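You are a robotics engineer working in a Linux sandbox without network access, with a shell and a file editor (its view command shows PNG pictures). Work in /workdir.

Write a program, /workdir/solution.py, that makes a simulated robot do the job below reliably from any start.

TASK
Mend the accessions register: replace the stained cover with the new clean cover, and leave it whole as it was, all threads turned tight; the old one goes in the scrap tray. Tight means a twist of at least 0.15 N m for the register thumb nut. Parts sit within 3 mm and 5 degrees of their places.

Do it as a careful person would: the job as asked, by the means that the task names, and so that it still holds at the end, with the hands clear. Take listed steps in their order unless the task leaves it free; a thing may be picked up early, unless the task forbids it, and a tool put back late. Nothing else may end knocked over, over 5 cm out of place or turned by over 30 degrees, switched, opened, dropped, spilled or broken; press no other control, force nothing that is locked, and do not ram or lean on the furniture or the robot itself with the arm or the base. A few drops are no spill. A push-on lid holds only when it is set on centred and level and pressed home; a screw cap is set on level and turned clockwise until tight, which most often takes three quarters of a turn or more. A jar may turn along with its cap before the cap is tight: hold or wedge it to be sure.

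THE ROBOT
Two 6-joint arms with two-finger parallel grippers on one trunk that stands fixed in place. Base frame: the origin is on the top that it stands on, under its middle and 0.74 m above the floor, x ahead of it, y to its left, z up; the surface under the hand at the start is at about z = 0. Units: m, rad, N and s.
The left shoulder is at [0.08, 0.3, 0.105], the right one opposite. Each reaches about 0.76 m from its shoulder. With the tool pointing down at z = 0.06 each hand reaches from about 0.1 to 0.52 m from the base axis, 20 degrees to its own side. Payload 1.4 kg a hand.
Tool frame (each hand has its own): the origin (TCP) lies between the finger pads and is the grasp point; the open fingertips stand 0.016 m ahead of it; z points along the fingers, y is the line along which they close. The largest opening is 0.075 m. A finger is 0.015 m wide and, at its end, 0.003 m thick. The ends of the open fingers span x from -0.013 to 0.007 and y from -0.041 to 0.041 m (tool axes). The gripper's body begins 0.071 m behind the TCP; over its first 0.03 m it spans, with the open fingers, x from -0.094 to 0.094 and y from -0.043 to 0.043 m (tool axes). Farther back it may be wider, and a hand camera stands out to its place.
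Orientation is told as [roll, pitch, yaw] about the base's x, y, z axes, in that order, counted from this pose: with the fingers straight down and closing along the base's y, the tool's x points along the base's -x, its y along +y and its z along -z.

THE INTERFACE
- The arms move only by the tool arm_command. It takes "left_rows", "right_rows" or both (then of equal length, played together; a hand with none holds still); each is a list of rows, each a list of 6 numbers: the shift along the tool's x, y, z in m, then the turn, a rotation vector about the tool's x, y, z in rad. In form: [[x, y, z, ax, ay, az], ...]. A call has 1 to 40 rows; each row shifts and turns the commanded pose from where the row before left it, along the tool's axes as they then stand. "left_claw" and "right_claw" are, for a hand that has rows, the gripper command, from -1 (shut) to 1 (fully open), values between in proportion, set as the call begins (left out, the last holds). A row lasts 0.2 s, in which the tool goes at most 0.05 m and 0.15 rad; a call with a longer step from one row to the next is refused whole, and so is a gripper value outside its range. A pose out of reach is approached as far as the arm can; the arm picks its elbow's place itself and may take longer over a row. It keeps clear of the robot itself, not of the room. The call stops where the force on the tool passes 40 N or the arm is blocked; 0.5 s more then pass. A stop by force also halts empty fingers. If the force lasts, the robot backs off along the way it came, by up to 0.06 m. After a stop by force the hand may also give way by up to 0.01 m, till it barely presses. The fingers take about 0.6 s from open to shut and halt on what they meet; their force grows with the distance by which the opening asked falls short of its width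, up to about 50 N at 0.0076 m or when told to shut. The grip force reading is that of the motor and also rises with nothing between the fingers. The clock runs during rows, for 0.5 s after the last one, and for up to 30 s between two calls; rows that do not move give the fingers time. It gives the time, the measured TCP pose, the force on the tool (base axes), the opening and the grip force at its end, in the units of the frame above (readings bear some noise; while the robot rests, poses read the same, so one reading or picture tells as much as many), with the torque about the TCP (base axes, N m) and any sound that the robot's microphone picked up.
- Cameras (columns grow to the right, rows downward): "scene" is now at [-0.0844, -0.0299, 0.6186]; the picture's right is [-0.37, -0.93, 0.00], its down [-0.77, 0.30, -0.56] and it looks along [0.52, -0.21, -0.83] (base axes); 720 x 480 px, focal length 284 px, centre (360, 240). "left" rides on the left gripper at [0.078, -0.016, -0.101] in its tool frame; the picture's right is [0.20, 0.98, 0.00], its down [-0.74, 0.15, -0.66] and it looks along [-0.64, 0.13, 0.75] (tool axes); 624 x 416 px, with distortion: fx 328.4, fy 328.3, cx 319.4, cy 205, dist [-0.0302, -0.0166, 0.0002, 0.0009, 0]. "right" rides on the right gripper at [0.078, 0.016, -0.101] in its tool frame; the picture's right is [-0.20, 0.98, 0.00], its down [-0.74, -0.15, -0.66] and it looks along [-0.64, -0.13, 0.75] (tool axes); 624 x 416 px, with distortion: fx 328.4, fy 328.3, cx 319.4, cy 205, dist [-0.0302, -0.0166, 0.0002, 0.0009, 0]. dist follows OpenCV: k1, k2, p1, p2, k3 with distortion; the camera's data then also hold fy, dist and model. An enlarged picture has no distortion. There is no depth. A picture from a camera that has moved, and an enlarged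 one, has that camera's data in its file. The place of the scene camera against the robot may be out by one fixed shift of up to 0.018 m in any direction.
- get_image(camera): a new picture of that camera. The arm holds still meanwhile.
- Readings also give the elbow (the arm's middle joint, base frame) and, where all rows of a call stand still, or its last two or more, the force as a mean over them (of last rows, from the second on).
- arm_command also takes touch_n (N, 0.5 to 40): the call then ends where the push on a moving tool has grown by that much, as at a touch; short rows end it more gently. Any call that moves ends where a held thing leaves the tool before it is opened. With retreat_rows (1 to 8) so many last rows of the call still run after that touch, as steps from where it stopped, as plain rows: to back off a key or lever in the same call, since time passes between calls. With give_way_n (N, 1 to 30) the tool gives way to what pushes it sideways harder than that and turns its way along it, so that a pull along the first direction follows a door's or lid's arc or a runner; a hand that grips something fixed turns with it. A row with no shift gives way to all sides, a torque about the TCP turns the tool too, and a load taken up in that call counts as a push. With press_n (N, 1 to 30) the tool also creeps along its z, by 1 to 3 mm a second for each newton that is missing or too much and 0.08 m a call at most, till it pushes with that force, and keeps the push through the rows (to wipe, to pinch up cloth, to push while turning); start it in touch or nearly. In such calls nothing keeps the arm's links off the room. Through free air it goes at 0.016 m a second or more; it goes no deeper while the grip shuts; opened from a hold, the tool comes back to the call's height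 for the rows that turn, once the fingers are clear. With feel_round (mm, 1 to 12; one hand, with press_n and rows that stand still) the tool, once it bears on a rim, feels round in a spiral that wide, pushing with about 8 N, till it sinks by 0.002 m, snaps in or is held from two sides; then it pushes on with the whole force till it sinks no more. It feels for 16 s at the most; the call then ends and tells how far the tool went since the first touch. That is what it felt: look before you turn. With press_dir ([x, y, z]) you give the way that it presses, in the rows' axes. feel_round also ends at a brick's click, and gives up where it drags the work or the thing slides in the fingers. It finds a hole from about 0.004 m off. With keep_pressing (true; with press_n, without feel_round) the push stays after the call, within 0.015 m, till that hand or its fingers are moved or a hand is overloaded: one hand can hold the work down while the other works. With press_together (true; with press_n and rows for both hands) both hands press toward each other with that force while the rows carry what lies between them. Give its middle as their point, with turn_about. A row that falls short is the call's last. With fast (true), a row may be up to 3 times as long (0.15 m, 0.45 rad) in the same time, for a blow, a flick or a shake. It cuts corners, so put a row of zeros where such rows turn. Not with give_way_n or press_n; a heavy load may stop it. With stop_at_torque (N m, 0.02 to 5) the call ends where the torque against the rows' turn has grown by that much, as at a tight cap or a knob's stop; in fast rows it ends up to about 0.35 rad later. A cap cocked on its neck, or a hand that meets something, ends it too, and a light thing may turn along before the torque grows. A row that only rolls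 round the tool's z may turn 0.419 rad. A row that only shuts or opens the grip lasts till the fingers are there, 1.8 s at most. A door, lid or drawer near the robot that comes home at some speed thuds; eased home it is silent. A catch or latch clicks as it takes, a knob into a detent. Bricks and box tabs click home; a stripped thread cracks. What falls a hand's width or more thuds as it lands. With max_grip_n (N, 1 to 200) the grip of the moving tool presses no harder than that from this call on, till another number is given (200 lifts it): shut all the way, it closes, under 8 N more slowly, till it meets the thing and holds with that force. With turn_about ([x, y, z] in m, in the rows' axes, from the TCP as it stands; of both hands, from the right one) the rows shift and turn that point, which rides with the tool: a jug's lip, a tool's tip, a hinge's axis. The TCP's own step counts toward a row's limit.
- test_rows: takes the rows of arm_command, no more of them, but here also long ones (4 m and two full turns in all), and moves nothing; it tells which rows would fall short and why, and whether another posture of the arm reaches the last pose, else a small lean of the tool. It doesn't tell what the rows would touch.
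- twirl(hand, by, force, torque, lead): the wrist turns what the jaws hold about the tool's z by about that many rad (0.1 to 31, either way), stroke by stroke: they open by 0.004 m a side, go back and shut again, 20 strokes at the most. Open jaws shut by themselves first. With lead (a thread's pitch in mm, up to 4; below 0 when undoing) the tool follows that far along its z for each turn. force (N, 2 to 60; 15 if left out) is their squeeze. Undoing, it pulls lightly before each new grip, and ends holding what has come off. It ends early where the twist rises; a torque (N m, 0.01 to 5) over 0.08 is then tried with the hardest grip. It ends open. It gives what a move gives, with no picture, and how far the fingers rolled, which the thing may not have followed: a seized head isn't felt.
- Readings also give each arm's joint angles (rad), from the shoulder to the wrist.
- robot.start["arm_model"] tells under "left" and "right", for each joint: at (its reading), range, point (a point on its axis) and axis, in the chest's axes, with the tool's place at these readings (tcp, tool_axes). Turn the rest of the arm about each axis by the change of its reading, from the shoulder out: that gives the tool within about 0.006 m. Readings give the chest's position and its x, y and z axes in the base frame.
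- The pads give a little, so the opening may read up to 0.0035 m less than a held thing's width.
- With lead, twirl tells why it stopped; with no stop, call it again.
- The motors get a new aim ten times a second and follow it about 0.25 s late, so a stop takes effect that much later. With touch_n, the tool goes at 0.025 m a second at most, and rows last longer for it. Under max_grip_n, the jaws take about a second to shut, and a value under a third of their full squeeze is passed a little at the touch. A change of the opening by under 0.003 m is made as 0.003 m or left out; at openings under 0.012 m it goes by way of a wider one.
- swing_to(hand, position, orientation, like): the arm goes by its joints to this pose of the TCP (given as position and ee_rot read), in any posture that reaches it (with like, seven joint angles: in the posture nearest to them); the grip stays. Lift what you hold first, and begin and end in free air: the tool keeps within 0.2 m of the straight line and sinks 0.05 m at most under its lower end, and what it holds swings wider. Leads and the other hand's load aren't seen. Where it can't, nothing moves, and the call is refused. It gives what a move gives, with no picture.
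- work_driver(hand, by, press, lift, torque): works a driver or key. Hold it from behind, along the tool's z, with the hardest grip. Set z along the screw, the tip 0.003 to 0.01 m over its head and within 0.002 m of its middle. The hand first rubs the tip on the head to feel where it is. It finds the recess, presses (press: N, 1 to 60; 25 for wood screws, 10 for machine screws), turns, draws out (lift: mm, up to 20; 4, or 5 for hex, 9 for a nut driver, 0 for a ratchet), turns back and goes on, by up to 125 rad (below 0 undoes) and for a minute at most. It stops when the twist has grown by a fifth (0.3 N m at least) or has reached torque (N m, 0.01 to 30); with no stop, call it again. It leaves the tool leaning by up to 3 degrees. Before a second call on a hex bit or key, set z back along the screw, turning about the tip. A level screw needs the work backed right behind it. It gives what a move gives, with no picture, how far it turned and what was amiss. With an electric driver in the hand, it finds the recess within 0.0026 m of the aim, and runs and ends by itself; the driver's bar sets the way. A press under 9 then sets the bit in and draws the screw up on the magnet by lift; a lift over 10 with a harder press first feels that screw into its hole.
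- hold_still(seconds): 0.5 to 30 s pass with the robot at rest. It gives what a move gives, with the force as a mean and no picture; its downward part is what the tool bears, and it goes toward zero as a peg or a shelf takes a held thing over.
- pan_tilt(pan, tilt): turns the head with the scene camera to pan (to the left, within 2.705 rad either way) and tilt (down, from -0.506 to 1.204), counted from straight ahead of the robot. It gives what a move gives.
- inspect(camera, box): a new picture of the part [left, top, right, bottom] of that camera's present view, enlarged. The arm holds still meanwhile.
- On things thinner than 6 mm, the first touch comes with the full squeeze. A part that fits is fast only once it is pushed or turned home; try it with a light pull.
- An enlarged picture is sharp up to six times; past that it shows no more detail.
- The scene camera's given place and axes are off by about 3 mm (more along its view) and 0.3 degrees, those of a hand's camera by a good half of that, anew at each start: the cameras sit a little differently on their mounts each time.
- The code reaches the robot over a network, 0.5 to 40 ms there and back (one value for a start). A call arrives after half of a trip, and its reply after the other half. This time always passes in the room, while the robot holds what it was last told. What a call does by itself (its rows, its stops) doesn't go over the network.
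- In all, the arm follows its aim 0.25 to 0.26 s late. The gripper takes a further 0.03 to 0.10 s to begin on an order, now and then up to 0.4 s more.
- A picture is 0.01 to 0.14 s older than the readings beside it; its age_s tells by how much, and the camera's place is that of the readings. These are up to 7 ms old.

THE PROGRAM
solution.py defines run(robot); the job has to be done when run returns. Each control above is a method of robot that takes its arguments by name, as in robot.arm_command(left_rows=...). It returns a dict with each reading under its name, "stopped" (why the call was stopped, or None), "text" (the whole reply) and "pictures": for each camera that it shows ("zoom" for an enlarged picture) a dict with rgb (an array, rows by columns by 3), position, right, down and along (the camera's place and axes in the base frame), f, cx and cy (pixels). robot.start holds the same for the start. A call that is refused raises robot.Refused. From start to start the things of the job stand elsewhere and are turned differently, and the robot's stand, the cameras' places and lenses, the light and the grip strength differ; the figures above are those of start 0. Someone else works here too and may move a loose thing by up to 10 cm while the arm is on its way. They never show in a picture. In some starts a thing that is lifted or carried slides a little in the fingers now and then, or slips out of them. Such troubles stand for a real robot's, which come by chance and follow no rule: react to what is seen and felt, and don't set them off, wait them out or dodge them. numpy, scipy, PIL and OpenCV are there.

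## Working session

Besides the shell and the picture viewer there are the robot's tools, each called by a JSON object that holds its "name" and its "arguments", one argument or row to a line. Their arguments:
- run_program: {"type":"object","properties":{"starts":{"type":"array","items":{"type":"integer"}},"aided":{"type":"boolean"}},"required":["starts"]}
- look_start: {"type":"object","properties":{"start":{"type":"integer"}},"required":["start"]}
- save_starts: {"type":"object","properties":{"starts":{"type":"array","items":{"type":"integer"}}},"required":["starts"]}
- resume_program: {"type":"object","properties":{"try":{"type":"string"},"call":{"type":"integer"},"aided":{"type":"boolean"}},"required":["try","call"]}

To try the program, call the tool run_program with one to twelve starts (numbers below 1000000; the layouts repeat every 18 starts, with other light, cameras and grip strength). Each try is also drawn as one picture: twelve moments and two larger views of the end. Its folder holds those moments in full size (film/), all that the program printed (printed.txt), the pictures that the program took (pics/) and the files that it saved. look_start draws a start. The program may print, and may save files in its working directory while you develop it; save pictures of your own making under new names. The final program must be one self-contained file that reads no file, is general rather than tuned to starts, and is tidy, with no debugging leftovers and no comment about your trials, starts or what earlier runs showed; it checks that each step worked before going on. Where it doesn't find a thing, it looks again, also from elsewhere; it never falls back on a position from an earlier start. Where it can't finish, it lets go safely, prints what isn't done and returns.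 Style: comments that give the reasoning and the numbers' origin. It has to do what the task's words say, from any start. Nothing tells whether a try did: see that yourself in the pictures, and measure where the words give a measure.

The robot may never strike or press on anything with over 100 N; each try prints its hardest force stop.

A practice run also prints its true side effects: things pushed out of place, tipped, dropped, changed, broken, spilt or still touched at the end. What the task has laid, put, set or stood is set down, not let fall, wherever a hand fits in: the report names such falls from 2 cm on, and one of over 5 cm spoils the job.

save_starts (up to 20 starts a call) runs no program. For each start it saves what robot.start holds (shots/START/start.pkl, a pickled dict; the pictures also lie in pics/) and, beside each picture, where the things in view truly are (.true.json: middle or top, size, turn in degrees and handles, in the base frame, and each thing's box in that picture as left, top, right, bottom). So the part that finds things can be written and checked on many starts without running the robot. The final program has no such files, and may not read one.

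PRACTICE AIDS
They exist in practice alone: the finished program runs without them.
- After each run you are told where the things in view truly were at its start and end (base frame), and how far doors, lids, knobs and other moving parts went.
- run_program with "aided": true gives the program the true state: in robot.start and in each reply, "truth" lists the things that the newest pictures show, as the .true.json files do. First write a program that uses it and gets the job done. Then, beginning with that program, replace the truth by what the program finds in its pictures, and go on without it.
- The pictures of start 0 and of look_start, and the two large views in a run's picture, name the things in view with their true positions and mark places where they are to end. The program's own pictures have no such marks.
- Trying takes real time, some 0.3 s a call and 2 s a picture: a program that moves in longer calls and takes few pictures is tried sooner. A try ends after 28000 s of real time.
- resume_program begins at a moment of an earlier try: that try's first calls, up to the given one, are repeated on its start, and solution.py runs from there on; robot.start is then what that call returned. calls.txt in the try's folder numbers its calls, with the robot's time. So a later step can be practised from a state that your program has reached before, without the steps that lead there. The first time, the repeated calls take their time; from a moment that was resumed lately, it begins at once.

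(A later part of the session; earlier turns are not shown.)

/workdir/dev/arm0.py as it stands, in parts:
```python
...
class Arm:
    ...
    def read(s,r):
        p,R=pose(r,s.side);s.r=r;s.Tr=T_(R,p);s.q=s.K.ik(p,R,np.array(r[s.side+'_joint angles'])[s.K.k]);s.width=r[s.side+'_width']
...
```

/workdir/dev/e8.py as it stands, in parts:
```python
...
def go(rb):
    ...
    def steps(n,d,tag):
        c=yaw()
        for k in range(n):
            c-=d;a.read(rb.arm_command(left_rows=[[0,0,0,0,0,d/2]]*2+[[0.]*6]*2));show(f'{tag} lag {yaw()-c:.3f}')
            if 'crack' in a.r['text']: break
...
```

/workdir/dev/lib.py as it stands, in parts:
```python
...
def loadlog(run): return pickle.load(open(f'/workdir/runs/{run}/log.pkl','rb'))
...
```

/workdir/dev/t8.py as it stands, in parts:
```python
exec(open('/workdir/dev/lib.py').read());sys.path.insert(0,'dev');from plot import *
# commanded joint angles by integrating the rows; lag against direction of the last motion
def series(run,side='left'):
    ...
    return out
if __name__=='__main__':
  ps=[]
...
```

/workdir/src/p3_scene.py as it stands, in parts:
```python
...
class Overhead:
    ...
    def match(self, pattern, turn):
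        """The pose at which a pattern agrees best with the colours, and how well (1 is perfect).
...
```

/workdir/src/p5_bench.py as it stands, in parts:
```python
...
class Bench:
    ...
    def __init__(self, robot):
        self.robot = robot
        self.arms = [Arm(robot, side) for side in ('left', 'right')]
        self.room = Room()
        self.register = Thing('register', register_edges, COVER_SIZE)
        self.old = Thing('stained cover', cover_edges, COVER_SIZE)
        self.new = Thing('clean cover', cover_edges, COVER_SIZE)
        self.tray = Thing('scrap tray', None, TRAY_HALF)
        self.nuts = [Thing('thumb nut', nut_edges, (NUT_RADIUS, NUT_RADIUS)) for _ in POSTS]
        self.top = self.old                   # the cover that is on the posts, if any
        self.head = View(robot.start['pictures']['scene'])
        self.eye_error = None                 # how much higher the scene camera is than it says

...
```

```bash
cd /workdir && awk -F'[][ ]' '$2>=94 && $2<=110' runs/013_start31/trace.txt | cut -c1-200; sed -n 95,112p runs/013_start31/calls.txt | cut -c1-150; cat > dev/t9.py <<'E'
exec(open('/workdir/dev/t8.py').read().split("if __name__")[0])
S=series('013_start31')
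for s in S:
    if 96<=s['n']<=116: print(s['n'],s['rows'],(s['lag']*1e3).round(),s['q'].round(2),round(s['r'],3))
L=loadlog('013_start31')
for e in L['log']:
    if 100<=e['n']<=108 and 'text' in e['r']: print(e['n'],e['r']['text'][:260].replace('\n',' | '))
E
python3 dev/t9.py
```

```text
[94 217]   mv l 16 F T tcp [429.  210.6  57.6] miss [ 1.1  3.3 -2.2] [  0  -5  14 -20  22  -8] w 23.500 F [3.2 1.1 0.2] Mz -0.030
[95 222]   mv l 14 F  tcp [429.3 208.3  60.9] miss [ 0.7 -2.3  0.4] [  2  -8  10 -18  -8  12] w 52.500 F [ 2.8 -2.4 -0.4] Mz 0.050
[96 222] fit register_edges FAIL 36 0.120 [-1.7 -0.3  0. ] [ 0.   0.1 -0.3]
[97 223]   mv l 1   tcp [430.8 209.2  59.7] miss [ 2.2 -1.5 -0.8] [  2   4  -2 -11   1  10] w 52.500 F [-4.3  0.3 -0.8] Mz 0.090
[98 224]   mv l 1   tcp [430.3 209.2  63.1] miss [ 1.7 -1.4  2.6] [ 2 -7 -1 -8 -1  8] w 52.500 F [ 4.2 -1.7 -0.3] Mz 0.040
[99 226]   mv l 1   tcp [428.4 210.   56.8] miss [-0.2 -0.7 -3.7] [ 2  7  5 -9 -1  9] w 52.500 F [-0.1 -0.7  1.3] Mz 0.040
[101 232]   mv l 16 F T tcp [428.4 205.2  60.5] miss [ 0.5 -2.   0. ] [  6 -12  17 -22   2   3] w 23.500 F [4.  0.6 1. ] Mz -0.040
[102 234]   mv l 3  T tcp [429.4 204.5  71.9] miss [ 1.  -0.7  2.4] [ 2 -9  4 -8  1  5] w 23.500 F [ 0.5  0.6 -2.8] Mz -0.040
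[102 234] > carry_nut  -0.298
[103 235]   mv l 1   tcp [431.6 204.3  74.3] miss [ 1.6 -0.2 -2.5] [ -3   4   7 -14  -7   0] w 23.500 F [-4.9  0.7 -2.7] Mz 0.040
[104 238]   mv l 28   tcp [386.  207.5  78.7] miss [ 84.  -13.1  15.5] [-160  166 -267   91    4 1282] w 23.500 F [ 4.4 -0.4  0.9] Mz 0.060
[104 238] > put_down left  0.052
[105 244]   mv l 18   tcp [311.1 223.7  32. ] miss [9.  3.1 9.2] [-110   28  -64   70  -27  428] w 23.500 F [ 3.6 -0.6  0. ] Mz 0.060
[106 246]   mv l 7  T tcp [305.8 218.5  20.5] miss [ 3.7 -2.1  4.7] [-33  11 -32  27 -23 126] w 23.500 F [ 4.3 -0.7  0.5] Mz 0.060
[108 250]   mv l 6   tcp [310.6 218.3  91.5] miss [ 4.9 -0.4  5.5] [ -2  25 -49  35   1  -8] w 51.500 F [-0.3 -0.2 -1.6] Mz 0.040
[109 250] fit nut_edges OK 89 0.900 [ 0.8 -6.6 -4.3] [ 0.2  0.1 -0. ]
[110 251] CHECKPOINT nut0 call 110
[110 251] ===== nut1
[110 251] > unscrew 1
[110 251] > reach_nut 1 0
[110 251] > hold
[110 251] > approach left register  0.052
95 221.6 s arm_command
96 221.6 s get_image
97 223.0 s arm_command
98 224.3 s arm_command
99 225.7 s arm_command
100 228.0 s arm_command
101 232.2 s arm_command
102 233.9 s arm_command
103 235.3 s arm_command
104 238.4 s arm_command
105 243.7 s arm_command
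106 246.5 s arm_command
107 247.8 s arm_command
108 250.1 s arm_command
109 250.2 s inspect
110 251.4 s hold_still
111 252.6 s arm_command
112 258.1 s arm_command
97 4 [ -6.  22. -34.  25.   8. -18.] [ 0.33  0.36  1.67  1.13  1.56 -1.98] 0.374
98 4 [ -5. -25.   1.  22.  -0. -16.] [ 0.33  0.35  1.67  1.13  1.56 -1.98] 0.374
99 4 [ -5.  20.  -2.  23.   6. -17.] [ 0.33  0.36  1.68  1.13  1.56 -1.98] 0.372
100 3 [ -5.  15.  -1.  22.   7. -15.] [ 0.33  0.36  1.68  1.13  1.56 -1.99] 0.372
101 18 [ 10. -20.  -5.   3.   3.  15.] [0.13 0.33 1.7  1.12 1.56 2.01] 0.372
102 6 [  7. -23. -35.  20.   3.  10.] [0.13 0.32 1.68 1.14 1.56 2.01] 0.373
103 4 [  3.  18. -38.  28. -17.  -1.] [0.13 0.35 1.62 1.19 1.55 2.01] 0.376
104 31 [  176.  -201.   275.  -101.     9. -1288.] [0.14 0.29 1.68 1.18 1.56 1.27] 0.331
105 24 [    0.  -121.   182.   -72.    84. -1456.] [0.19 0.2  1.99 1.   1.53 0.41] 0.254
106 11 [  -81.  -189.   262.   -89.    64. -1537.] [0.26 0.2  2.04 0.93 1.54 0.11] 0.25
107 3 [  -83.  -189.   262.   -89.    60. -1537.] [0.27 0.2  2.04 0.93 1.54 0.11] 0.25
108 9 [  -45.  -238.   253.   -43.    54. -1493.] [0.26 0.15 1.81 1.23 1.54 0.1 ] 0.256
111 3 [  -45.  -238.   254.   -44.    54. -1493.] [0.26 0.15 1.81 1.23 1.54 0.1 ] 0.256
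112 25 [ 526. -725. 1160. -383.  -20. -928.] [0.27 0.85 0.7  1.51 1.55 0.08] 0.437
114 6 [ 545. -696. 1180. -451.   26. -908.] [0.27 0.89 0.78 1.45 1.55 0.03] 0.436
116 6 [ 556. -733. 1175. -434.  -14. -903.] [0.26 0.91 0.76 1.46 1.57 0.  ] 0.437
100 time: 228.0 | left_position: [0.422, 0.2151, 0.0529] | left_ee_rot: [-0.023, -0.026, -2.318] | left_wrist_force: [0.9, -0.5, 2.4] | left_mean force: [0.07, -0.47, 1.83] | left_moment: [-0.06, -0.01, 0.07] | left_width: 0.0235 | left_gripper_force: 28.3 | left_joint angles: [0
101 time: 232.2 | left_position: [0.4209, 0.2096, 0.0591] | left_ee_rot: [0.01, 0.007, 1.873] | left_wrist_force: [4.0, 0.6, 1.0] | left_mean force: [4.52, 0.43, 0.29] | left_moment: [-0.04, 0.05, -0.04] | left_width: 0.0235 | left_gripper_force: 28.5 | left_joint angles: [0.133,
102 time: 233.9 | left_position: [0.422, 0.2089, 0.0704] | left_ee_rot: [-0.002, 0.012, 1.876] | left_wrist_force: [0.5, 0.6, -2.8] | left_mean force: [-0.19, 0.64, -2.73] | left_moment: [-0.03, -0.02, -0.04] | left_width: 0.0235 | left_gripper_force: 28.4 | left_joint angles: [0
103 time: 235.3 | left_position: [0.4242, 0.2086, 0.0729] | left_ee_rot: [0.026, 0.01, 1.88] | left_wrist_force: [-4.9, 0.7, -2.7] | left_mean force: [-4.63, 0.66, -1.74] | left_moment: [0.07, -0.05, 0.04] | left_width: 0.0235 | left_gripper_force: 28.3 | left_joint angles: [0.13
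104 time: 238.4 | left_position: [0.3787, 0.2123, 0.0781] | left_ee_rot: [0.011, 0.012, 1.129] | left_wrist_force: [4.4, -0.4, 0.9] | left_moment: [-0.01, 0.08, 0.06] | left_width: 0.0235 | left_gripper_force: 28.0 | left_joint angles: [0.136, 0.288, 0.0, 1.684, 1.183, 1.562, 1
105 time: 243.7 | left_position: [0.3039, 0.2291, 0.0321] | left_ee_rot: [-0.014, 0.068, 0.226] | left_wrist_force: [3.6, -0.6, 0.0] | left_mean force: [3.82, -0.13, 0.26] | left_moment: [0.02, 0.05, 0.06] | left_width: 0.0235 | left_gripper_force: 28.4 | left_joint angles: [0.18
106 time: 246.5 | left_position: [0.2987, 0.2244, 0.0204] | left_ee_rot: [-0.032, 0.033, -0.153] | left_wrist_force: [4.3, -0.7, 0.5] | left_mean force: [3.2, -0.39, 0.15] | left_moment: [-0.05, 0.03, 0.06] | left_width: 0.0235 | left_gripper_force: 28.5 | left_joint angles: [0.2
107 time: 247.8 | left_position: [0.2986, 0.2246, 0.0203] | left_ee_rot: [-0.028, 0.033, -0.155] | left_wrist_force: [3.8, -0.5, 0.5] | left_mean force: [3.61, -0.3, 0.22] | left_moment: [0.02, 0.04, 0.06] | left_width: 0.0515 | left_gripper_force: 0.1 | left_joint angles: [0.265
108 time: 250.1 | left_position: [0.3039, 0.2241, 0.0913] | left_ee_rot: [-0.026, 0.044, -0.161] | left_wrist_force: [-0.3, -0.2, -1.6] | left_mean force: [-0.42, 0.35, -2.41] | left_moment: [-0.01, -0.03, 0.04] | left_width: 0.0515 | left_gripper_force: 0.1 | left_joint angles: 
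```

```bash
cd /workdir && cat > dev/t9.py <<'E'
exec(open('/workdir/dev/lib.py').read())
L=loadlog('013_start31')
for e in L['log']:
    if e['n']==104:
        print(e['r']['text']); print({k:v for k,v in e['r'].items() if k not in('text','pictures','truth') and not k.startswith(('left_','right_'))}); print(np.array(e['kw']['left_rows']).round(4)[:16])
import re,collections
C=collections.Counter()
for run in sorted(os.listdir('runs')):
    try: L=loadlog(run)
    except Exception: continue
    for e in L['log']:
        if 'text' in e['r'] and e['name']=='arm_command':
            for l in e['r']['text'].split('\n'):
                if not re.match(r'(time|left_|right_|chest|head|truth)',l): C[re.sub(r'[-\d.]+','#',l)[:230]]+=1
for k,v in C.most_common(30): print(v,k)
E
python3 dev/t9.py
```

```text
time: 238.4
left_position: [0.3787, 0.2123, 0.0781]
left_ee_rot: [0.011, 0.012, 1.129]
left_wrist_force: [4.4, -0.4, 0.9]
left_moment: [-0.01, 0.08, 0.06]
left_width: 0.0235
left_gripper_force: 28.0
left_joint angles: [0.136, 0.288, 0.0, 1.684, 1.183, 1.562, 1.265]
left_elbow: [0.1541, 0.2869, 0.358]
left hand out of reach, approached as far as the arm can: row 13 (row 13: the arm would meet the other arm; short by 0.005 m and 0.087 rad)
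right_position: [0.3068, 0.0724, 0.042]
right_ee_rot: [-0.176, -0.122, 2.784]
right_wrist_force: [0.8, 1.8, 14.9]
right_moment: [-0.06, -0.02, 0.01]
right_width: 0.0
right_gripper_force: 0.0
right_joint angles: [1.025, 0.536, 0.0, 1.471, 0.983, 1.421, -1.737]
right_elbow: [0.1399, -0.168, 0.3321]
left joints allow a turn about the tool's z of: [0.0, -0.698]
chest position: [-0.0001, -0.0001, 0.105]
chest axes: [[1.0, 0.0, 0.0002], [0.0, 1.0, 0.0], [-0.0002, 0.0, 1.0]]
head pan, tilt: [0.063, 1.044]
{'stopped': None, 'time': 238.4, 'left hand out of reach, approached as far as the arm can': 'row 13 (row 13: the arm would meet the other arm; short by 0.005 m and 0.087 rad)', "left joints allow a turn about the tool's z of": [0.0, -0.698], 'chest position': [-0.0001, -0.0001, 0.105], 'chest axes': [[1.0, 0.0, 0.0002], [0.0, 1.0, 0.0], [-0.0002, 0.0, 1.0]], 'head pan, tilt': [0.063, 1.044]}
[[ 0.    -0.    -0.017  0.062 -0.002  0.019]
 [-0.002  0.003 -0.003 -0.001 -0.008  0.035]
 [-0.008  0.008  0.011 -0.027 -0.011  0.022]
 [-0.001 -0.    -0.     0.008  0.003  0.035]
 [-0.001  0.001 -0.     0.005  0.002  0.044]
 [-0.001  0.002  0.     0.003  0.001  0.053]
 [-0.001  0.003  0.     0.001  0.     0.063]
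 [-0.001  0.004  0.     0.     0.     0.073]
 [-0.     0.005  0.     0.     0.     0.083]
 [ 0.002  0.006  0.     0.     0.     0.099]
 [ 0.005  0.006  0.     0.    -0.     0.116]
 [ 0.002  0.006  0.     0.     0.     0.113]
 [ 0.002  0.007  0.     0.     0.     0.118]
 [ 0.003  0.007  0.     0.    -0.     0.122]
 [ 0.004  0.006  0.     0.    -0.     0.125]
 [ 0.004  0.006  0.     0.    -0.     0.125]]
1489 left joints allow a turn about the tool's z of: [#, #]
69 right joints allow a turn about the tool's z of: [#, #]
24 stops so far: #
2 left hand out of reach, approached as far as the arm can: row # (row #: joint # at its end (# is at the shoulder); short by # m and # rad)
2 the left tool went since the first touch: [#, #, #]
2 stopped in row # (left hand): the torque grew by the amount asked; the commanded pose is now the measured one
2 the right forearm leant on something, up to # N
2 stopped in row # (right hand): the arm was blocked; the commanded pose is now the measured one
1 stopped in row # (left hand): the held thing left the tool; the commanded pose is now the measured one
1 right hand out of reach, approached as far as the arm can: row # (row #: the arm can't take that pose from this posture; short by # m and # rad)
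1 left hand out of reach, approached as far as the arm can: row # (row #: the arm would meet the other arm; short by # m and # rad)
```

```bash
cd /workdir && cat > dev/t9.py <<'E'
exec(open('/workdir/dev/t8.py').read().split("if __name__")[0])
for run,hi in (('013_start31',37),('013_start20',24)):
  for side in ('left','right'):
    print(run,side)
    for s in series(run,side):
        if s['n']<=hi and abs(s['daim']).max()>.004: print(s['n'],s['rows'],'lag',(s['lag']*1e3).round().astype(int),'last',np.sign(s['last']).astype(int),'dq',s['dq'].round(2),'r',round(s['r'],2))
E
python3 dev/t9.py; grep -n "mv" runs/013_start31/trace.txt | head -24 | cut -c1-130
```

```text
013_start31 left
1 25 lag [-6 -7 13 16  7 -9] last [-1 -1  1  1  1 -1] dq [-0.02 -1.01  0.13  0.07  0.02 -0.02] r 0.17
9 37 lag [ -8  32 -24  -9   5  17] last [-1  1 -1 -1  0  1] dq [-0.18  1.69 -1.11 -0.37  0.01  0.02] r 0.59
11 6 lag [  -4   67 -110   57   -7  -13] last [-1  1 -1  1 -1 -1] dq [-0.02  0.09  0.02  0.02 -0.   -0.01] r 0.58
13 4 lag [ -1 -17  51 -17 -22 -15] last [-1 -1  1 -1 -1 -1] dq [-0.   -0.01  0.07 -0.05 -0.01 -0.01] r 0.58
14 4 lag [ 12 -12  40 -17 -25 -13] last [ 1 -1  1 -1 -1 -1] dq [ 0.01 -0.01  0.03 -0.02 -0.   -0.  ] r 0.58
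15 4 lag [ -2  -5  46 -31 -17 -11] last [-1  1 -1 -1 -1 -1] dq [-0.01  0.01 -0.02  0.01 -0.01 -0.  ] r 0.58
16 22 lag [  9 -17  28  30   6  -4] last [ 1 -1  1 -1  1  0] dq [ 0.01 -0.62  1.14 -0.54  0.   -0.01] r 0.48
17 5 lag [  9  39 -34  22   6  -5] last [-1  1 -1  1 -1  0] dq [-0.    0.03 -0.05  0.05 -0.    0.  ] r 0.48
18 10 lag [  7 -34 -21  15   7  -5] last [-1 -1 -1  1  0  0] dq [ 0.   -0.03 -0.21  0.26 -0.   -0.  ] r 0.48
21 4 lag [  7 -30 -23  24   6  -5] last [ 0 -1 -1  1  0  0] dq [ 0.   -0.   -0.02  0.02  0.    0.  ] r 0.48
22 27 lag [ 9 -9 18 14  7 14] last [ 1 -1  1  1 -1 -1] dq [ 0.19 -1.12  0.15  0.63 -0.    0.  ] r 0.17
33 28 lag [ 12  23 -26  -5   7  15] last [ 1  1 -1 -1  1  1] dq [ 0.26  1.16 -0.29 -0.04  0.    0.  ] r 0.37
35 5 lag [ -7 -24  -1  -1  -5 -15] last [-1 -1  1 -1 -1 -1] dq [-0.01 -0.01  0.14 -0.12 -0.   -0.02] r 0.37
37 5 lag [ -7  12  19 -15 -12 -14] last [-1  1  1 -1 -1 -1] dq [-0.01  0.02  0.03 -0.05 -0.   -0.  ] r 0.37
013_start31 right
2 18 lag [ 14  -7 -12  12  12   2] last [-1 -1 -1  1  1 -1] dq [-0.04 -0.65 -0.31  0.13  0.02 -0.01] r 0.17
24 33 lag [  6  24 -22  -5  -4  12] last [ 1  1 -1 -1 -1  1] dq [ 1.    1.44 -0.81 -0.04 -0.01  0.01] r 0.47
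27 25 lag [  8 -32  16 -15 -10 -15] last [ 1 -1  1 -1 -1 -1] dq [ 0.05 -0.36  0.73 -0.3  -0.17 -1.74] r 0.45
28 6 lag [ -4  20  16 -21  16  -8] last [-1  1  1 -1  1 -1] dq [-0.01  0.01  0.09 -0.1   0.02 -0.01] r 0.45
29 4 lag [  8 -32  -7 -16  13  13] last [ 1 -1 -1 -1  1  1] dq [ 0.01 -0.   -0.   -0.01  0.    0.  ] r 0.45
30 8 lag [  2  31  32 -43  -8  10] last [-1  1  1 -1 -1  1] dq [-0.    0.    0.03 -0.03 -0.    0.  ] r 0.45
31 6 lag [ -1  84  61  65 -31  17] last [-1  1  1  1 -1  1] dq [ 0.    0.   -0.    0.01 -0.    0.  ] r 0.45
013_start20 left
1 25 lag [15 -9 19 16 21  7] last [-1 -1  1  1  1 -1] dq [-0.04 -1.    0.11  0.08  0.01 -0.04] r 0.17
18 23 lag [ 10  21  14 -13 -10  -4] last [ 1  1  1 -1 -1  1] dq [ 0.72  0.88  0.11 -0.17  0.01  0.04] r 0.3
20 5 lag [  3 -32  24 -22 -14  11] last [-1 -1  1 -1 -1  1] dq [-0.   -0.02  0.12 -0.16 -0.08  0.05] r 0.31
22 5 lag [ -1  14  21 -19  15  11] last [-1  1  1 -1  1  1] dq [ 0.    0.02  0.06 -0.08  0.02  0.01] r 0.31
23 4 lag [ -2 -28  17 -13  15  10] last [-1 -1  1  0  1  1] dq [-0.   -0.02  0.01 -0.01  0.    0.  ] r 0.31
24 4 lag [  4  16 -18  12  15  10] last [ 1  1 -1  1  1  0] dq [ 0.    0.02 -0.01  0.01  0.    0.  ] r 0.31
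013_start20 right
2 25 lag [ 8 -9 14 13 16 -2] last [-1 -1  1  1  1 -1] dq [-0.03 -1.02  0.17  0.03  0.01 -0.03] r 0.17
10 30 lag [ 10  20 -12   5  -6   8] last [ 1  1 -1  1 -1  1] dq [ 0.75  1.26 -0.51  0.06  0.01  0.01] r 0.39
13 13 lag [ -8 -31   9 -12 -17  11] last [-1 -1  1 -1 -1  1] dq [-0.24 -0.12  0.38 -0.22 -0.24  0.47] r 0.37
14 6 lag [ -5  18  19 -17  16  12] last [ 0  1  1 -1  1  1] dq [-0.    0.01  0.07 -0.09  0.01  0.  ] r 0.37
15 8 lag [  4  24  35 -45  15  11] last [ 1  1  1 -1  1  0] dq [ 0.01  0.    0.04 -0.04  0.    0.  ] r 0.37
16 6 lag [  4  72  41 -71  74 -16] last [ 0  1  1 -1  1 -1] dq [-0.    0.    0.   -0.01  0.01 -0.  ] r 0.37
3:[1 6]   mv l 22   tcp [231.9 302.  329.8] miss [-4.7  2.1  0.6] [ -4 -20   9   0   8  -4] w 75.000 F [0.1 0.6 1.8] Mz 0.040
4:[2 10]   mv r 15   tcp [ 231.2 -305.1  334.5] miss [-5.4 -5.   5.3] [-24 -20  -9   4   3 -10] w 75.000 F [-0.2  1.1 -3.2] Mz -0.
11:[9 25]   mv l 34   tcp [643.1 411.7  83.4] miss [ 2.7 -1.9 -1.6] [  6  44 -80  36   7   1] w 40.000 F [-3.7  0.   0.1] Mz -0.07
13:[11 27]   mv l 3   tcp [637.1 414.1  30.7] miss [-3.2  0.  -5.3] [ -2 -28  72 -29  -2   5] w 40.000 F [-3.8 -0.1  0. ] Mz 0.040
15:[13 29]   mv l 1   tcp [637.8 415.6  17.6] miss [-2.2  1.9 -0.5] [ -3  13 -27  25   5   7] w 40.000 F [6.  1.6 4.4] Mz 0.080
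16:[14 30]   mv l 1   tcp [638.3 411.9  17.5] miss [-1.7 -1.8 -0.5] [ 3 -1  1  8  3  6] w 40.000 F [2.8 0.7 3. ] Mz 0.100
17:[15 31]   mv l 1   tcp [639.  414.2  18. ] miss [-1.   0.5 -0.1] [ -3   8 -17  15  -4   4] w 40.000 F [-3.3 -1.3  0.5] Mz 0.050
18:[16 36]   mv l 19  T tcp [535.6 390.9  17.5] miss [ 8.3  0.4 -0.6] [  3  11  -6 -32   0  -4] w 40.000 F [5.6 2.2 2.4] Mz 0.010
19:[17 38]   mv l 2   tcp [536.8 391.3  16.4] miss [-6.7 -1.2 -9.1] [ 0  8 15  7  0  0] w 40.000 F [-6.8 -1.2  1.3] Mz 0.030
20:[18 40]   mv l 7   tcp [536.9 391.1  78. ] miss [ 0.1 -0.2 -8. ] [  0  24 -12  10  -1  -1] w 40.000 F [-1.2 -0.4 -2.9] Mz 0.010
27:[21 43]   mv l 1   tcp [538.7 391.4  86.4] miss [1.8 0.5 0.6] [ 0  1 -2 -6  1  0] w 40.000 F [ 0.3  0.4 -2.4] Mz 0.070
28:[22 49]   mv l 24   tcp [237.9 297.1 335.8] miss [-4.5  1.1  3. ] [-14 -10 -10  11 -11  -8] w 40.000 F [-0.1  2.4  1.7] Mz -0.0
29:[24 58]   mv r 30   tcp [323.6  91.6 105.9] miss [-6.3  7.6 -6.1] [ 17  11   4 -14  -9  -1] w 75.000 F [-4.2 -6.  -1.6] Mz 0.05
31:[27 70]   mv r 22   tcp [307.2  64.8  76.5] miss [-5.8  0.1 -4.1] [  3   5   5   7 -21   2] w 0.000 F [3.8 4.5 0.7] Mz -0.090
32:[28 71]   mv r 3   tcp [313.1  62.1  50.8] miss [ 0.  -2.6 -1.6] [-4  2  1  8 -2 -7] w 0.000 F [-0.7 -0.1  1.2] Mz -0.040
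33:[29 73]   mv r 1   tcp [313.7  65.8  52.9] miss [0.6 1.1 0.4] [ 1  0 -1 -3  3 -2] w 0.000 F [1.7 0.7 0.5] Mz 0.070
34:[30 75]   mv r 5  T tcp [312.9  63.2  42.6] miss [-0.2 -1.5  7.1] [ -2  -9 -15  26  -1   2] w 0.000 F [ 0.3 -0.3  7.2] Mz 0.030
36:[33 84]   mv l 25   tcp [425.7 204.3 100.8] miss [ 2.  -4.7 -4. ] [ 11  18 -12  -2  -1  -1] w 52.000 F [-6.1  2.3 -1.1] Mz -0.0
38:[35 86]   mv l 2   tcp [422.2 208.   69.6] miss [-3.1 -0.8 -2.9] [ 3 -2 17 -5 -1  2] w 52.000 F [ 5.4 -1.8 -0.2] Mz 0.050
40:[37 88]   mv l 2   tcp [424.8 208.1  52.8] miss [-0.5 -1.7 -2. ] [  4  15 -13  12  -3   1] w 52.000 F [ 0.8 -0.8  1.2] Mz 0.050
41:[38 89]   mv l 1   tcp [425.9 209.4  57. ] miss [ 0.6 -0.3  2.2] [ 1 -3 -5  4 -1 -5] w 52.000 F [ 5.  -3.   0.4] Mz 0.080
42:[39 90]   mv l 1   tcp [425.1 209.6  53.4] miss [-0.2 -0.1 -1.4] [ 0  1  4 -4 -1 -2] w 52.000 F [-1.7  0.3  1.7] Mz -0.020
43:[40 93]   mv l 8 F  tcp [429.7 210.3  58.7] miss [ 1.  -0.6  3.9] [ 0 -7 -5  3 -1  2] w 52.000 F [ 3.4 -2.4  0.8] Mz 0.040
45:[42 94]   mv l 1   tcp [429.2 210.1  55.6] miss [ 0.6 -0.6  0.8] [ 1  1 -5  4  0 -9] w 52.000 F [0.6 0.3 2. ] Mz 0.040
```

```bash
cd /workdir && wc -l dev/e[5-9].py && cat dev/e8.py | cut -c1-260 | head -70; ls runs/011_start2 runs/010_start2 | head -30
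```

```text
   34 dev/e5.py
   27 dev/e6.py
   36 dev/e7.py
   28 dev/e8.py
   39 dev/e9.py
  164 total
def run(robot):
    np.set_printoptions(precision=3,suppress=True,linewidth=200)
    rb=Rec(robot)
    try: go(rb)
    finally: rb.save()
def go(rb):
    a=Arm(rb,'left');O=T_(rz(np.radians(-85.3)),[.353,.026,.022]);reg=lambda eye:cover(eye,True);known=set(rb.start)
    a.Re=rv(np.radians([3,0.2,-2.6]));a.dp=np.array([.004,.003,-.002])
    def yaw(): R=a.Tr[:3,:3];return np.arctan2(-R[1,0],-R[0,0])
    def show(tag):
        r=a.r;t=[t['yaw'] for t in rb.inspect(camera='left',box=[200,60,440,220])['truth'] if 'nut' in t['name'] or 'acc' in t['name']]
        print(tag,'hand %.1f'%np.degrees(yaw()),'truth',t,'Mz',r['left_moment'][2],'F',r.get('left_mean force'),'g',r['left_gripper_force'],r['stopped'],{k:r[k] for k in r if k not in known and not k.startswith(('left','right'))},flush=True)
    def steps(n,d,tag):
        c=yaw()
        for k in range(n):
            c-=d;a.read(rb.arm_command(left_rows=[[0,0,0,0,0,d/2]]*2+[[0.]*6]*2));show(f'{tag} lag {yaw()-c:.3f}')
            if 'crack' in a.r['text']: break
    known|={'time','left_position','chest axes','chest position','head pan, tilt'}
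    a.grip(0,max_grip_n=200);show('grip')
    steps(9,-.15,'undo')
    for tq in (.15,.1):
        a.read(rb.arm_command(left_rows=[[0,0,0,0,0,.06]]*25,stop_at_torque=tq));show(f'stop {tq}')
    steps(min(20,int((yaw()+2.6)/.15)),.15,'more')
    a.grip(.055);a.slack*=0
    T=a.T;a.line(T_(p=[0,0,.03])@T)
    at=lambda z,y:down(ap(O,[-.091,.0423,z]),y)
    a.line(at(.06,-1.8));a.fix(O,reg);a.line(at(.0325,-1.8),step=.01);a.fix(O,reg);a.settle(at(.0325,-1.8),tol=.001,n=3)
    a.grip(0);show('grip1');steps(10,-.1,'undo1');steps(14,.1,'do1')
runs/010_start2:
calls.txt
film
film.png
log.pkl
pics
printed.txt
solution.py

runs/011_start2:
calls.txt
film
film.png
log.pkl
pics
printed.txt
solution.py
```

```bash
cd /workdir && cat dev/e7.py | cut -c1-300; grep -n "Reseat\|reseat\|feel_round\|press_n" dev/e*.py | cut -c1-220
```

```text
def run(robot):
    np.set_printoptions(precision=3,suppress=True,linewidth=200)
    rb=Rec(robot)
    try: go(rb)
    finally: rb.save()
def tr(r): return [(t['centre'],t['yaw'],t['tilt']) for t in r['truth'] if 'nut' in t['name'] or 'acc' in t['name']][:2]
def st(a,tag):
    r=a.r;s=a.side;print(tag,r['time'],'p',a.T[:3,3]*1e3,'q5',round(a.q[5],3),'raw',a.raw*1e3,'F',r.get(s+'_mean force'),'M',r[s+'_moment'],'w',a.width,r[s+'_gripper_force'],r['stopped'],[(k,r[k]) for k in r if 'sound' in k or 'hear' in k],flush=True)
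def go(rb):
    import time
    a=Arm(rb,'left');O=T_(rz(np.radians(-85.5)),[.352,.022,.022]);reg=lambda eye:cover(eye,True)
    a.Re=rv(np.radians([3,0.2,-2.4]));a.dp=np.array([.003,.001,-.0005]);a.slack=np.array([9,-13,-25,16,14,14])*1e-3
    a.fix(O,reg);dp0=a.dp.copy()
    def at(z,y): return down(ap(O,[-.091,-.0423,z]),y)
    def look(): 
        r=rb.inspect(camera='left',box=[200,60,440,220]);print('   ',tr(r));return tr(r)
    def arc(y0,y1,z,n,**kw):
        qs=[a.q]
        for i in range(1,n+1):
            t=i/n;y=y0+(y1-y0)*(t-np.sin(2*np.pi*t)/2/np.pi*.6);a.dp=dp0+np.array([-.0035,.0035,-.0045])*(np.sin((y+.2))+1)/2
            qs.append(a.ik(at(z,y),qs[-1]))
        a.follow(qs[1:],fast=True,**kw)
    z=.0365;y0=-2.6;y1=1.3;y=-1.8;t0=time.time()
    for k in range(9):
        a.grip(.055);a.slack=np.clip(a.slack,-a.band,a.band);arc(y,y1,z,15);st(a,'back');look()
        a.grip(0,max_grip_n=30);z-=.0006;arc(y1,y0,z,15,free=False);y=y0;st(a,'end');look();print('real',time.time()-t0)
    a.grip(.055);a.slack=np.clip(a.slack,-a.band,a.band);arc(y,y1,z,15);a.grip(0,max_grip_n=30);st(a,'grip');look()
    def yaw(): R=a.Tr[:3,:3];return np.arctan2(-R[1,0],-R[0,0])
    arc(y1,y1-.3,z,3,free=False);c=yaw();fine=0
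    for k in range(50):
        d=.025 if fine else .12;c-=d
        a.read(rb.arm_command(left_rows=[[0,0,0,0,0,d]]+[[0.]*6]*3));lag=yaw()-c
        st(a,f'step c {c:.3f} lag {lag:.3f}');look()
        if lag>.03 or fine: fine+=1
        if fine>22: break
    a.grip(.055);look()
dev/e4.py:17:    b.read(rb.arm_command(right_rows=[[0.]*6]*10,press_n=15,press_dir=[float(x) for x in b.T[:3,:3].T@[0,0,-1]],keep_pressing=True));print(b.r['text']);b.fix(O,reg,tag='r3')
dev/e6.py:19:            r=rb.arm_command(left_rows=[[0.]*6]*10,press_n=5,feel_round=4);print(r['text'][:700]);a.read(r);a.fix(O,reg,tag=f'k{k}');look();a.slack*=0
```

```bash
cd /workdir && cat dev/e9.py | sed -n 7,39p | cut -c1-240; cut -c1-200 runs/008_start2/printed.txt | head -40
```

```text
    try: go(rb)
    finally: rb.save()
def swing(a,T):
    q,ok=a.solve_leaning([T],.7)
    if not ok[0]: print('unreachable');return
    d=q[0]-a.angles;n=int(1.3*abs(d).max()/.22)+2;q0=a.angles
    a.follow(q0+eased(n)[:,None]*d,fast=True);print('  swing',a.side,a.reply['time'],'miss',(a.angles-q[0])*1e3,'d',d,a.reply['stopped'])
    LAG.append((a.side,d,a.angles-q[0]))
LAG=[]
def polar(a,b,r,z,yaw=0): return pointing_down(a.base+[r*np.cos(b),r*np.sin(b),z],b+yaw)
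def look(a,t,tries=1):
    v=a.picture();e0=t.pose.copy();t0=time.time();ok=a.measure(t,v,tries);f=a.fit
    print('look',a.side,t.name,ok,f.matched,round(f.share,2),'twist',f.twist[:3]*1e3,np.degrees(f.twist[3:]),'off',np.degrees(a.error[:6]),'seat',a.error[12:15]*1e3,'shift',a.error[15:18]*1e3,'thing',gap(e0,t.pose)[[0,1,5]]*[1e3,1e3,57.3],r
    look.n+=1;draw(v,f.pose,t.edges,f'f{look.n}.png')
look.n=0
def go(rb):
    a=Arm(rb,'left');b=Arm(rb,'right')
    reg=Thing('reg',register_edges,truth(rb.start,'stained cover')[0]);reg.pose[2,3]=PAGES_TOP
    cl=Thing('clean',cover_edges,truth(rb.start,'clean cover')[0])
    swing(a,polar(a,1.3,.2,.16));swing(b,polar(b,-1.3,.2,.16))
    rb.get_image(camera='scene')
    v=View(rb.start['pictures']['scene'])
    for t in (reg,cl):
        u=v.pixels(place(inv(v.pose),t.pose[:3,3]));rb.inspect(camera='scene',box=[int(max(0,u[0]-105)),int(max(0,u[1]-70)),int(max(0,u[0]-105)+210),int(max(0,u[1]-70)+140)])
    p=place(reg.pose,[BAR_X+.03,0,.1]);d=p-a.base;br=np.arctan2(d[1],d[0])
    swing(a,polar(a,br,.2,.16))
    for k,y in enumerate((-1.8,1.8,0,-1.8)):
        swing(a,pointing_down(p-[0,0,.03*(k>0)],br+y));look(a,reg,15 if k==0 else 1)
    p=place(cl.pose,[BAR_X+.02,0,.09]);d=p-a.base;b2=np.arctan2(d[1],d[0]);y=wrap(2*(heading(cl.pose)+np.pi/2-b2))/2
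    swing(a,polar(a,(br+b2)/2,.22,.14));swing(a,pointing_down(p,b2+y));look(a,cl,6)
    swing(a,polar(a,1.3,.2,.16))
    p=place(reg.pose,[.07,0,.1]);d=p-b.base;br=np.arctan2(d[1],d[0]);reg.doubt=(.005,.03)
    swing(b,polar(b,br,.2,.16));swing(b,pointing_down(p,br));look(b,reg,15);swing(b,pointing_down(p-[0,0,.03],br+1));look(b,reg)
['stopped', 'text', 'time', 'left_position', 'left_ee_rot', 'left_wrist_force', 'left_mean force', 'left_moment', 'left_width', 'left_gripper_force', 'left_joint angles', 'left_elbow', 'right_position
/workdir/runs/008_start2 True
fix a 213 325 0.36 dp [ 4.9  3.7 -0.9] w [ 2.92  0.17 -2.67] tcp in obj [-86.9 -38.9  44.2]
fix s0 227 327 0.38 dp [4.2 2.4 0.5] w [ 3.03 -0.04 -3.21] tcp in obj [-87.8 -41.6  40.7]
grip p [299.842 107.48   61.276] q [ 0.788  0.204  1.848  1.043  1.533 -0.956] raw [-10.947  16.754 -14.959 -18.802 -13.29   10.586] F [2.39, -3.91, 0.87] M [0.04, 0.03, 0.02] w 0.0235 38.4 None []
end p [303.842 102.98   65.476] q [0.537 0.051 2.029 1.006 1.519 1.992] raw [  7.123 -21.122  25.941   1.933   5.758  12.242] F [4.0, -0.64, 1.22] M [-0.04, -0.03, -0.08] w 0.0235 38.6 None []
[('gister', [0.35, 0.02, 0.023], -85.0, 0), ('mb nut', [0.301, 0.107, 0.049], 130.0, 2), ('mb nut', [0.385, 0.114, 0.042], -85.0, 0)]
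fix t0 197 234 0.26 dp [ 0.6  5.1 -5. ] w [ 2.99  0.49 -2.84] tcp in obj [-90.2 -42.1  38. ]
pull p [300.563 104.794  65.808] q [0.54  0.052 2.004 1.035 1.519 2.001] raw [  4.602 -32.535 -11.778   6.918   5.493   3.054] F [0.71, 1.0, -2.8] M [-0.09, -0.04, -0.03] w 0.0235 37.9 None []
[('gister', [0.35, 0.02, 0.023], -85.0, 0), ('mb nut', [0.301, 0.106, 0.054], 130.0, 1), ('mb nut', [0.385, 0.114, 0.042], -85.0, 0)]
off p [301.863 105.894  83.708] q [0.534 0.033 1.952 1.099 1.518 1.997] raw [ -5.866 -31.904  -7.744   3.63   -3.993 -18.016] F [-0.01, -0.16, -3.3] M [-0.04, -0.06, 0.03] w 0.0235 38.6 None []
[('gister', [0.35, 0.02, 0.023], -85.0, 0), ('mb nut', [0.301, 0.106, 0.072], 130.0, 2), ('mb nut', [0.385, 0.114, 0.042], -85.0, 0)]
```

```bash
cd /workdir && cut -c1-250 dev/e6.py | sed -n 8,27p; grep -l "first touch" runs/*/printed.txt; f=$(grep -l "first touch" runs/*/printed.txt | head -1); grep -v "^left_\|^right_\|^chest\|^head" $f | cut -c1-200 | head -70
```

```text
    r=a.r;s=a.side;print(tag,r['time'],'p',a.T[:3,3]*1e3,'q',a.q,'raw',a.raw*1e3,'F',r.get(s+'_mean force'),'M',r[s+'_moment'],'w',a.width,r[s+'_gripper_force'],r['stopped'],[(k,r[k]) for k in r if 'sound' in k or 'hear' in k],flush=True)
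def go(rb):
    a=Arm(rb,'left');O=T_(rz(np.radians(-85)),[.35,.0195,.022]);reg=lambda eye:cover(eye,True)
    a.Re=rv(np.radians([3,0.5,-2.8]));a.dp=np.array([.0006,.005,-.005]);a.slack=a.band*[1,-1,1,-1,1,-1]*0
    def at(dx,dy,z,y=1.4): return down(ap(O,[-.0905+dx,-.0421+dy,z]),y)
    def look(): print('   ',tr(rb.inspect(camera='left',box=[200,60,440,220])))
    a.line(at(0,0,.052));a.fix(O,reg,5,tag='a')
    for k,(dx,dy) in enumerate([(0,0),(.002,0),(0,.0035)]):
        T=at(dx,dy,.045);a.line(T,step=.004);a.fix(O,reg,tag=f'h{k}');a.settle(T,tol=.0007,n=4);a.fix(O,reg,tag=f'i{k}');st(a,'above')
        a.line(at(dx,dy,.033),step=.002,free=False);st(a,'down');a.fix(O,reg,tag=f'j{k}');look()
        if k:
            r=rb.arm_command(left_rows=[[0.]*6]*10,press_n=5,feel_round=4);print(r['text'][:700]);a.read(r);a.fix(O,reg,tag=f'k{k}');look();a.slack*=0
        a.line(at(0,0,.052),step=.004);st(a,'up');look()
    T=at(0,0,.045);a.line(T,step=.004);a.fix(O,reg);a.settle(T,tol=.0007,n=4);a.fix(O,reg,tag='m')
    a.line(at(0,0,.033),step=.002,free=False);st(a,'down');a.fix(O,reg,tag='n');look()
    P=a.T
    for y in (1.0,.6,.2,-.4,-1.1,-1.8):
        a.line(at(0,0,.035,y),free=False);st(a,f'turn {y}');a.fix(O,reg);look()
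    P=a.T;a.line(T_(p=[0,0,.008])@P,step=.002,free=False);st(a,'pull');a.fix(O,reg);look()
    a.line(P,step=.002,free=False);st(a,'back');look()
```

```bash
cd /workdir && grep -l "def at(dx,dy" runs/*/solution.py; f=$(dirname $(grep -l "def at(dx,dy" runs/*/solution.py | head -1))/printed.txt; grep -v "^left_\|^right_\|^chest\|^head" $f | sed -e 's/q \[[^]]*\] raw \[[^]]*\]//; s/dp \[[^]]*\] w \[[^]]*\]//' | cut -c1-170 | head -64
```

```text
runs/009_start2/solution.py
fix a 197 237 0.26  tcp in obj [-81.5 -39.2  54.1]
fix h0 198 234 0.23  tcp in obj [-88.8 -44.1  44.4]
fix i0 202 234 0.24  tcp in obj [-89.9 -42.4  44.3]
above 324.0 p [299.898 105.31   66.299]  F [3.08, -2.73, 0.43] M [-0.02, 0.06, 0.04] w 0.0235 38.5 None []
down 326.5 p [300.098 105.31   58.099]  F [-0.56, -1.02, 7.78] M [0.13, 0.08, 0.06] w 0.0235 38.5 None []
fix j0 196 234 0.21  tcp in obj [-89.6 -42.1  37.9]
    [('gister', [0.351, 0.02, 0.023], -85.0, 0), ('mb nut', [0.301, 0.107, 0.048], 128.0, 0), ('mb nut', [0.385, 0.114, 0.042], -85.0, 0)]
up 328.5 p [300.094 105.606  75.996]  F [0.0, 0.57, -2.77] M [-0.08, -0.02, -0.04] w 0.0235 38.7 None []
    [('gister', [0.351, 0.02, 0.023], -85.0, 0), ('mb nut', [0.302, 0.109, 0.063], 129.0, 1), ('mb nut', [0.385, 0.114, 0.042], -85.0, 0)]
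fix h1 197 232 0.26  tcp in obj [-91.8 -41.6  40.9]
fix i1 196 234 0.22  tcp in obj [-88.  -43.4  45.1]
above 334.8 p [299.081 103.338  67.062]  F [0.4, 0.75, -2.55] M [-0.04, -0.02, 0.06] w 0.0235 38.5 None []
down 337.4 p [300.281 105.538  60.562]  F [0.19, -0.32, 12.0] M [0.18, 0.06, 0.04] w 0.0235 38.9 None []
fix j1 197 235 0.22  tcp in obj [-88.3 -43.5  40.8]
    [('gister', [0.351, 0.02, 0.023], -85.0, 0), ('mb nut', [0.3, 0.106, 0.052], 128.0, 1), ('mb nut', [0.385, 0.115, 0.042], -85.0, 0)]
time: 354.2
fix k1 197 234 0.26  tcp in obj [-89.6 -42.4  36.9]
    [('gister', [0.351, 0.021, 0.023], -85.0, 0), ('mb nut', [0.302, 0.108, 0.048], 127.0, 0), ('mb nut', [0.386, 0.115, 0.042], -85.0, 0)]
up 356.3 p [293.829 110.187  67.074]  F [-0.02, -0.39, -2.99] M [0.0, -0.05, 0.02] w 0.0235 37.4 None []
    [('gister', [0.351, 0.021, 0.023], -85.0, 0), ('mb nut', [0.295, 0.113, 0.056], 126.0, 1), ('mb nut', [0.386, 0.115, 0.042], -85.0, 0)]
fix h2 194 234 0.22  tcp in obj [-90.  -41.2  39.6]
fix i2 195 232 0.23  tcp in obj [-91.6 -39.7  44.3]
above 362.6 p [302.514 107.254  66.309]  F [3.07, -2.44, 0.47] M [0.03, 0.01, 0.07] w 0.0235 37.8 None []
down 365.1 p [301.414 105.854  59.809]  F [-0.08, 0.89, 10.36] M [0.13, 0.07, -0.07] w 0.0235 37.9 None []
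fix j2 196 233 0.22  tcp in obj [-91.1 -39.4  39.7]
    [('gister', [0.351, 0.021, 0.023], -85.0, 0), ('mb nut', [0.305, 0.11, 0.051], 126.0, 1), ('mb nut', [0.386, 0.115, 0.042], -85.0, 0)]
time: 381.9
fix k2 196 234 0.24  tcp in obj [-91.2 -39.   39.7]
    [('gister', [0.351, 0.021, 0.023], -85.0, 0), ('mb nut', [0.305, 0.11, 0.052], 126.0, 2), ('mb nut', [0.386, 0.115, 0.042], -85.0, 0)]
up 383.9 p [300.678 108.503  61.308]  F [-2.22, 1.75, 1.18] M [-0.09, -0.02, -0.03] w 0.0235 37.7 None []
    [('gister', [0.351, 0.021, 0.023], -85.0, 0), ('mb nut', [0.305, 0.113, 0.052], 127.0, 1), ('mb nut', [0.386, 0.116, 0.042], -85.0, 0)]
fix None 201 227 0.31  tcp in obj [-100.8  -43.7   38.6]
fix m 198 232 0.26  tcp in obj [-91.3 -43.   43.9]
down 392.4 p [299.112 107.781  60.242]  F [-1.01, 0.82, 7.34] M [0.15, 0.01, 0.09] w 0.0235 37.9 None []
fix n 199 234 0.29  tcp in obj [-90.9 -43.6  39.6]
    [('gister', [0.351, 0.022, 0.023], -85.0, 0), ('mb nut', [0.301, 0.11, 0.052], 126.0, 0), ('mb nut', [0.386, 0.116, 0.042], -85.0, 0)]
turn 1.0 394.5 p [300.249 104.505  58.249]  F [-4.83, 2.08, 2.4] M [0.29, 0.19, 0.08] w 0.0235 38.0 None []
fix None 183 232 0.31  tcp in obj [-89.3 -42.7  36.7]
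    [('gister', [0.352, 0.022, 0.023], -85.0, 0), ('mb nut', [0.303, 0.109, 0.048], 103.0, 0), ('mb nut', [0.386, 0.116, 0.042], -85.0, 0)]
turn 0.6 396.5 p [297.317 104.004  57.809]  F [-4.04, 1.36, 0.04] M [0.17, 0.09, 0.03] w 0.0235 37.3 None []
fix None 152 241 0.36  tcp in obj [-89.4 -42.7  36.4]
    [('gister', [0.352, 0.022, 0.023], -85.0, 0), ('mb nut', [0.303, 0.109, 0.048], 81.0, 0), ('mb nut', [0.386, 0.116, 0.042], -85.0, 0)]
turn 0.2 398.6 p [298.186 104.905  57.711]  F [-3.67, 2.11, 0.31] M [0.23, 0.13, 0.05] w 0.0235 37.8 None []
fix None 148 270 0.51  tcp in obj [-89.8 -43.6  36.4]
    [('gister', [0.352, 0.022, 0.023], -85.0, 0), ('mb nut', [0.303, 0.109, 0.048], 56.0, 0), ('mb nut', [0.386, 0.116, 0.042], -85.0, 0)]
turn -0.4 400.8 p [297.102 106.223  57.241]  F [-3.69, 2.79, -0.77] M [0.12, 0.14, 0.06] w 0.0235 38.1 None []
fix None 114 311 0.51  tcp in obj [-89.4 -40.5  26.4]
    [('gister', [0.352, 0.022, 0.023], -85.0, 0), ('mb nut', [0.303, 0.109, 0.048], 22.0, 0), ('mb nut', [0.386, 0.116, 0.042], -85.0, 0)]
turn -1.1 403.2 p [300.292 107.032  49.299]  F [-3.26, 3.53, -8.12] M [0.12, -0.26, 0.07] w 0.0235 38.0 None []
fix None 144 320 0.52  tcp in obj [-91.9 -43.   37.5]
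    [('gister', [0.352, 0.022, 0.023], -86.0, 0), ('mb nut', [0.303, 0.109, 0.048], -17.0, 0), ('mb nut', [0.387, 0.116, 0.043], -85.0, 0)]
turn -1.8 405.6 p [300.506 108.22   58.706]  F [3.69, -1.93, 1.1] M [-0.04, -0.04, 0.08] w 0.0235 37.3 None []
fix None 223 327 0.35  tcp in obj [-91.6 -43.   36.7]
    [('gister', [0.352, 0.022, 0.023], -86.0, 0), ('mb nut', [0.303, 0.109, 0.048], -58.0, 0), ('mb nut', [0.387, 0.116, 0.042], -85.0, 0)]
pull 407.8 p [298.694 107.845  60.153]  F [-0.15, 1.96, -9.37] M [0.05, -0.12, 0.04] w 0.0235 38.0 None []
fix None 224 327 0.38  tcp in obj [-91.5 -42.9  36.9]
    [('gister', [0.352, 0.022, 0.023], -86.0, 0), ('mb nut', [0.303, 0.109, 0.048], -58.0, 0), ('mb nut', [0.387, 0.116, 0.043], -85.0, 0)]
back 409.1 p [299.369 106.956  58.472]  F [0.43, 2.74, -7.69] M [-0.04, -0.05, -0.01] w 0.0235 37.6 None []
    [('gister', [0.352, 0.022, 0.023], -86.0, 0), ('mb nut', [0.303, 0.109, 0.048], -58.0, 0), ('mb nut', [0.387, 0.116, 0.043], -85.0, 0)]
```

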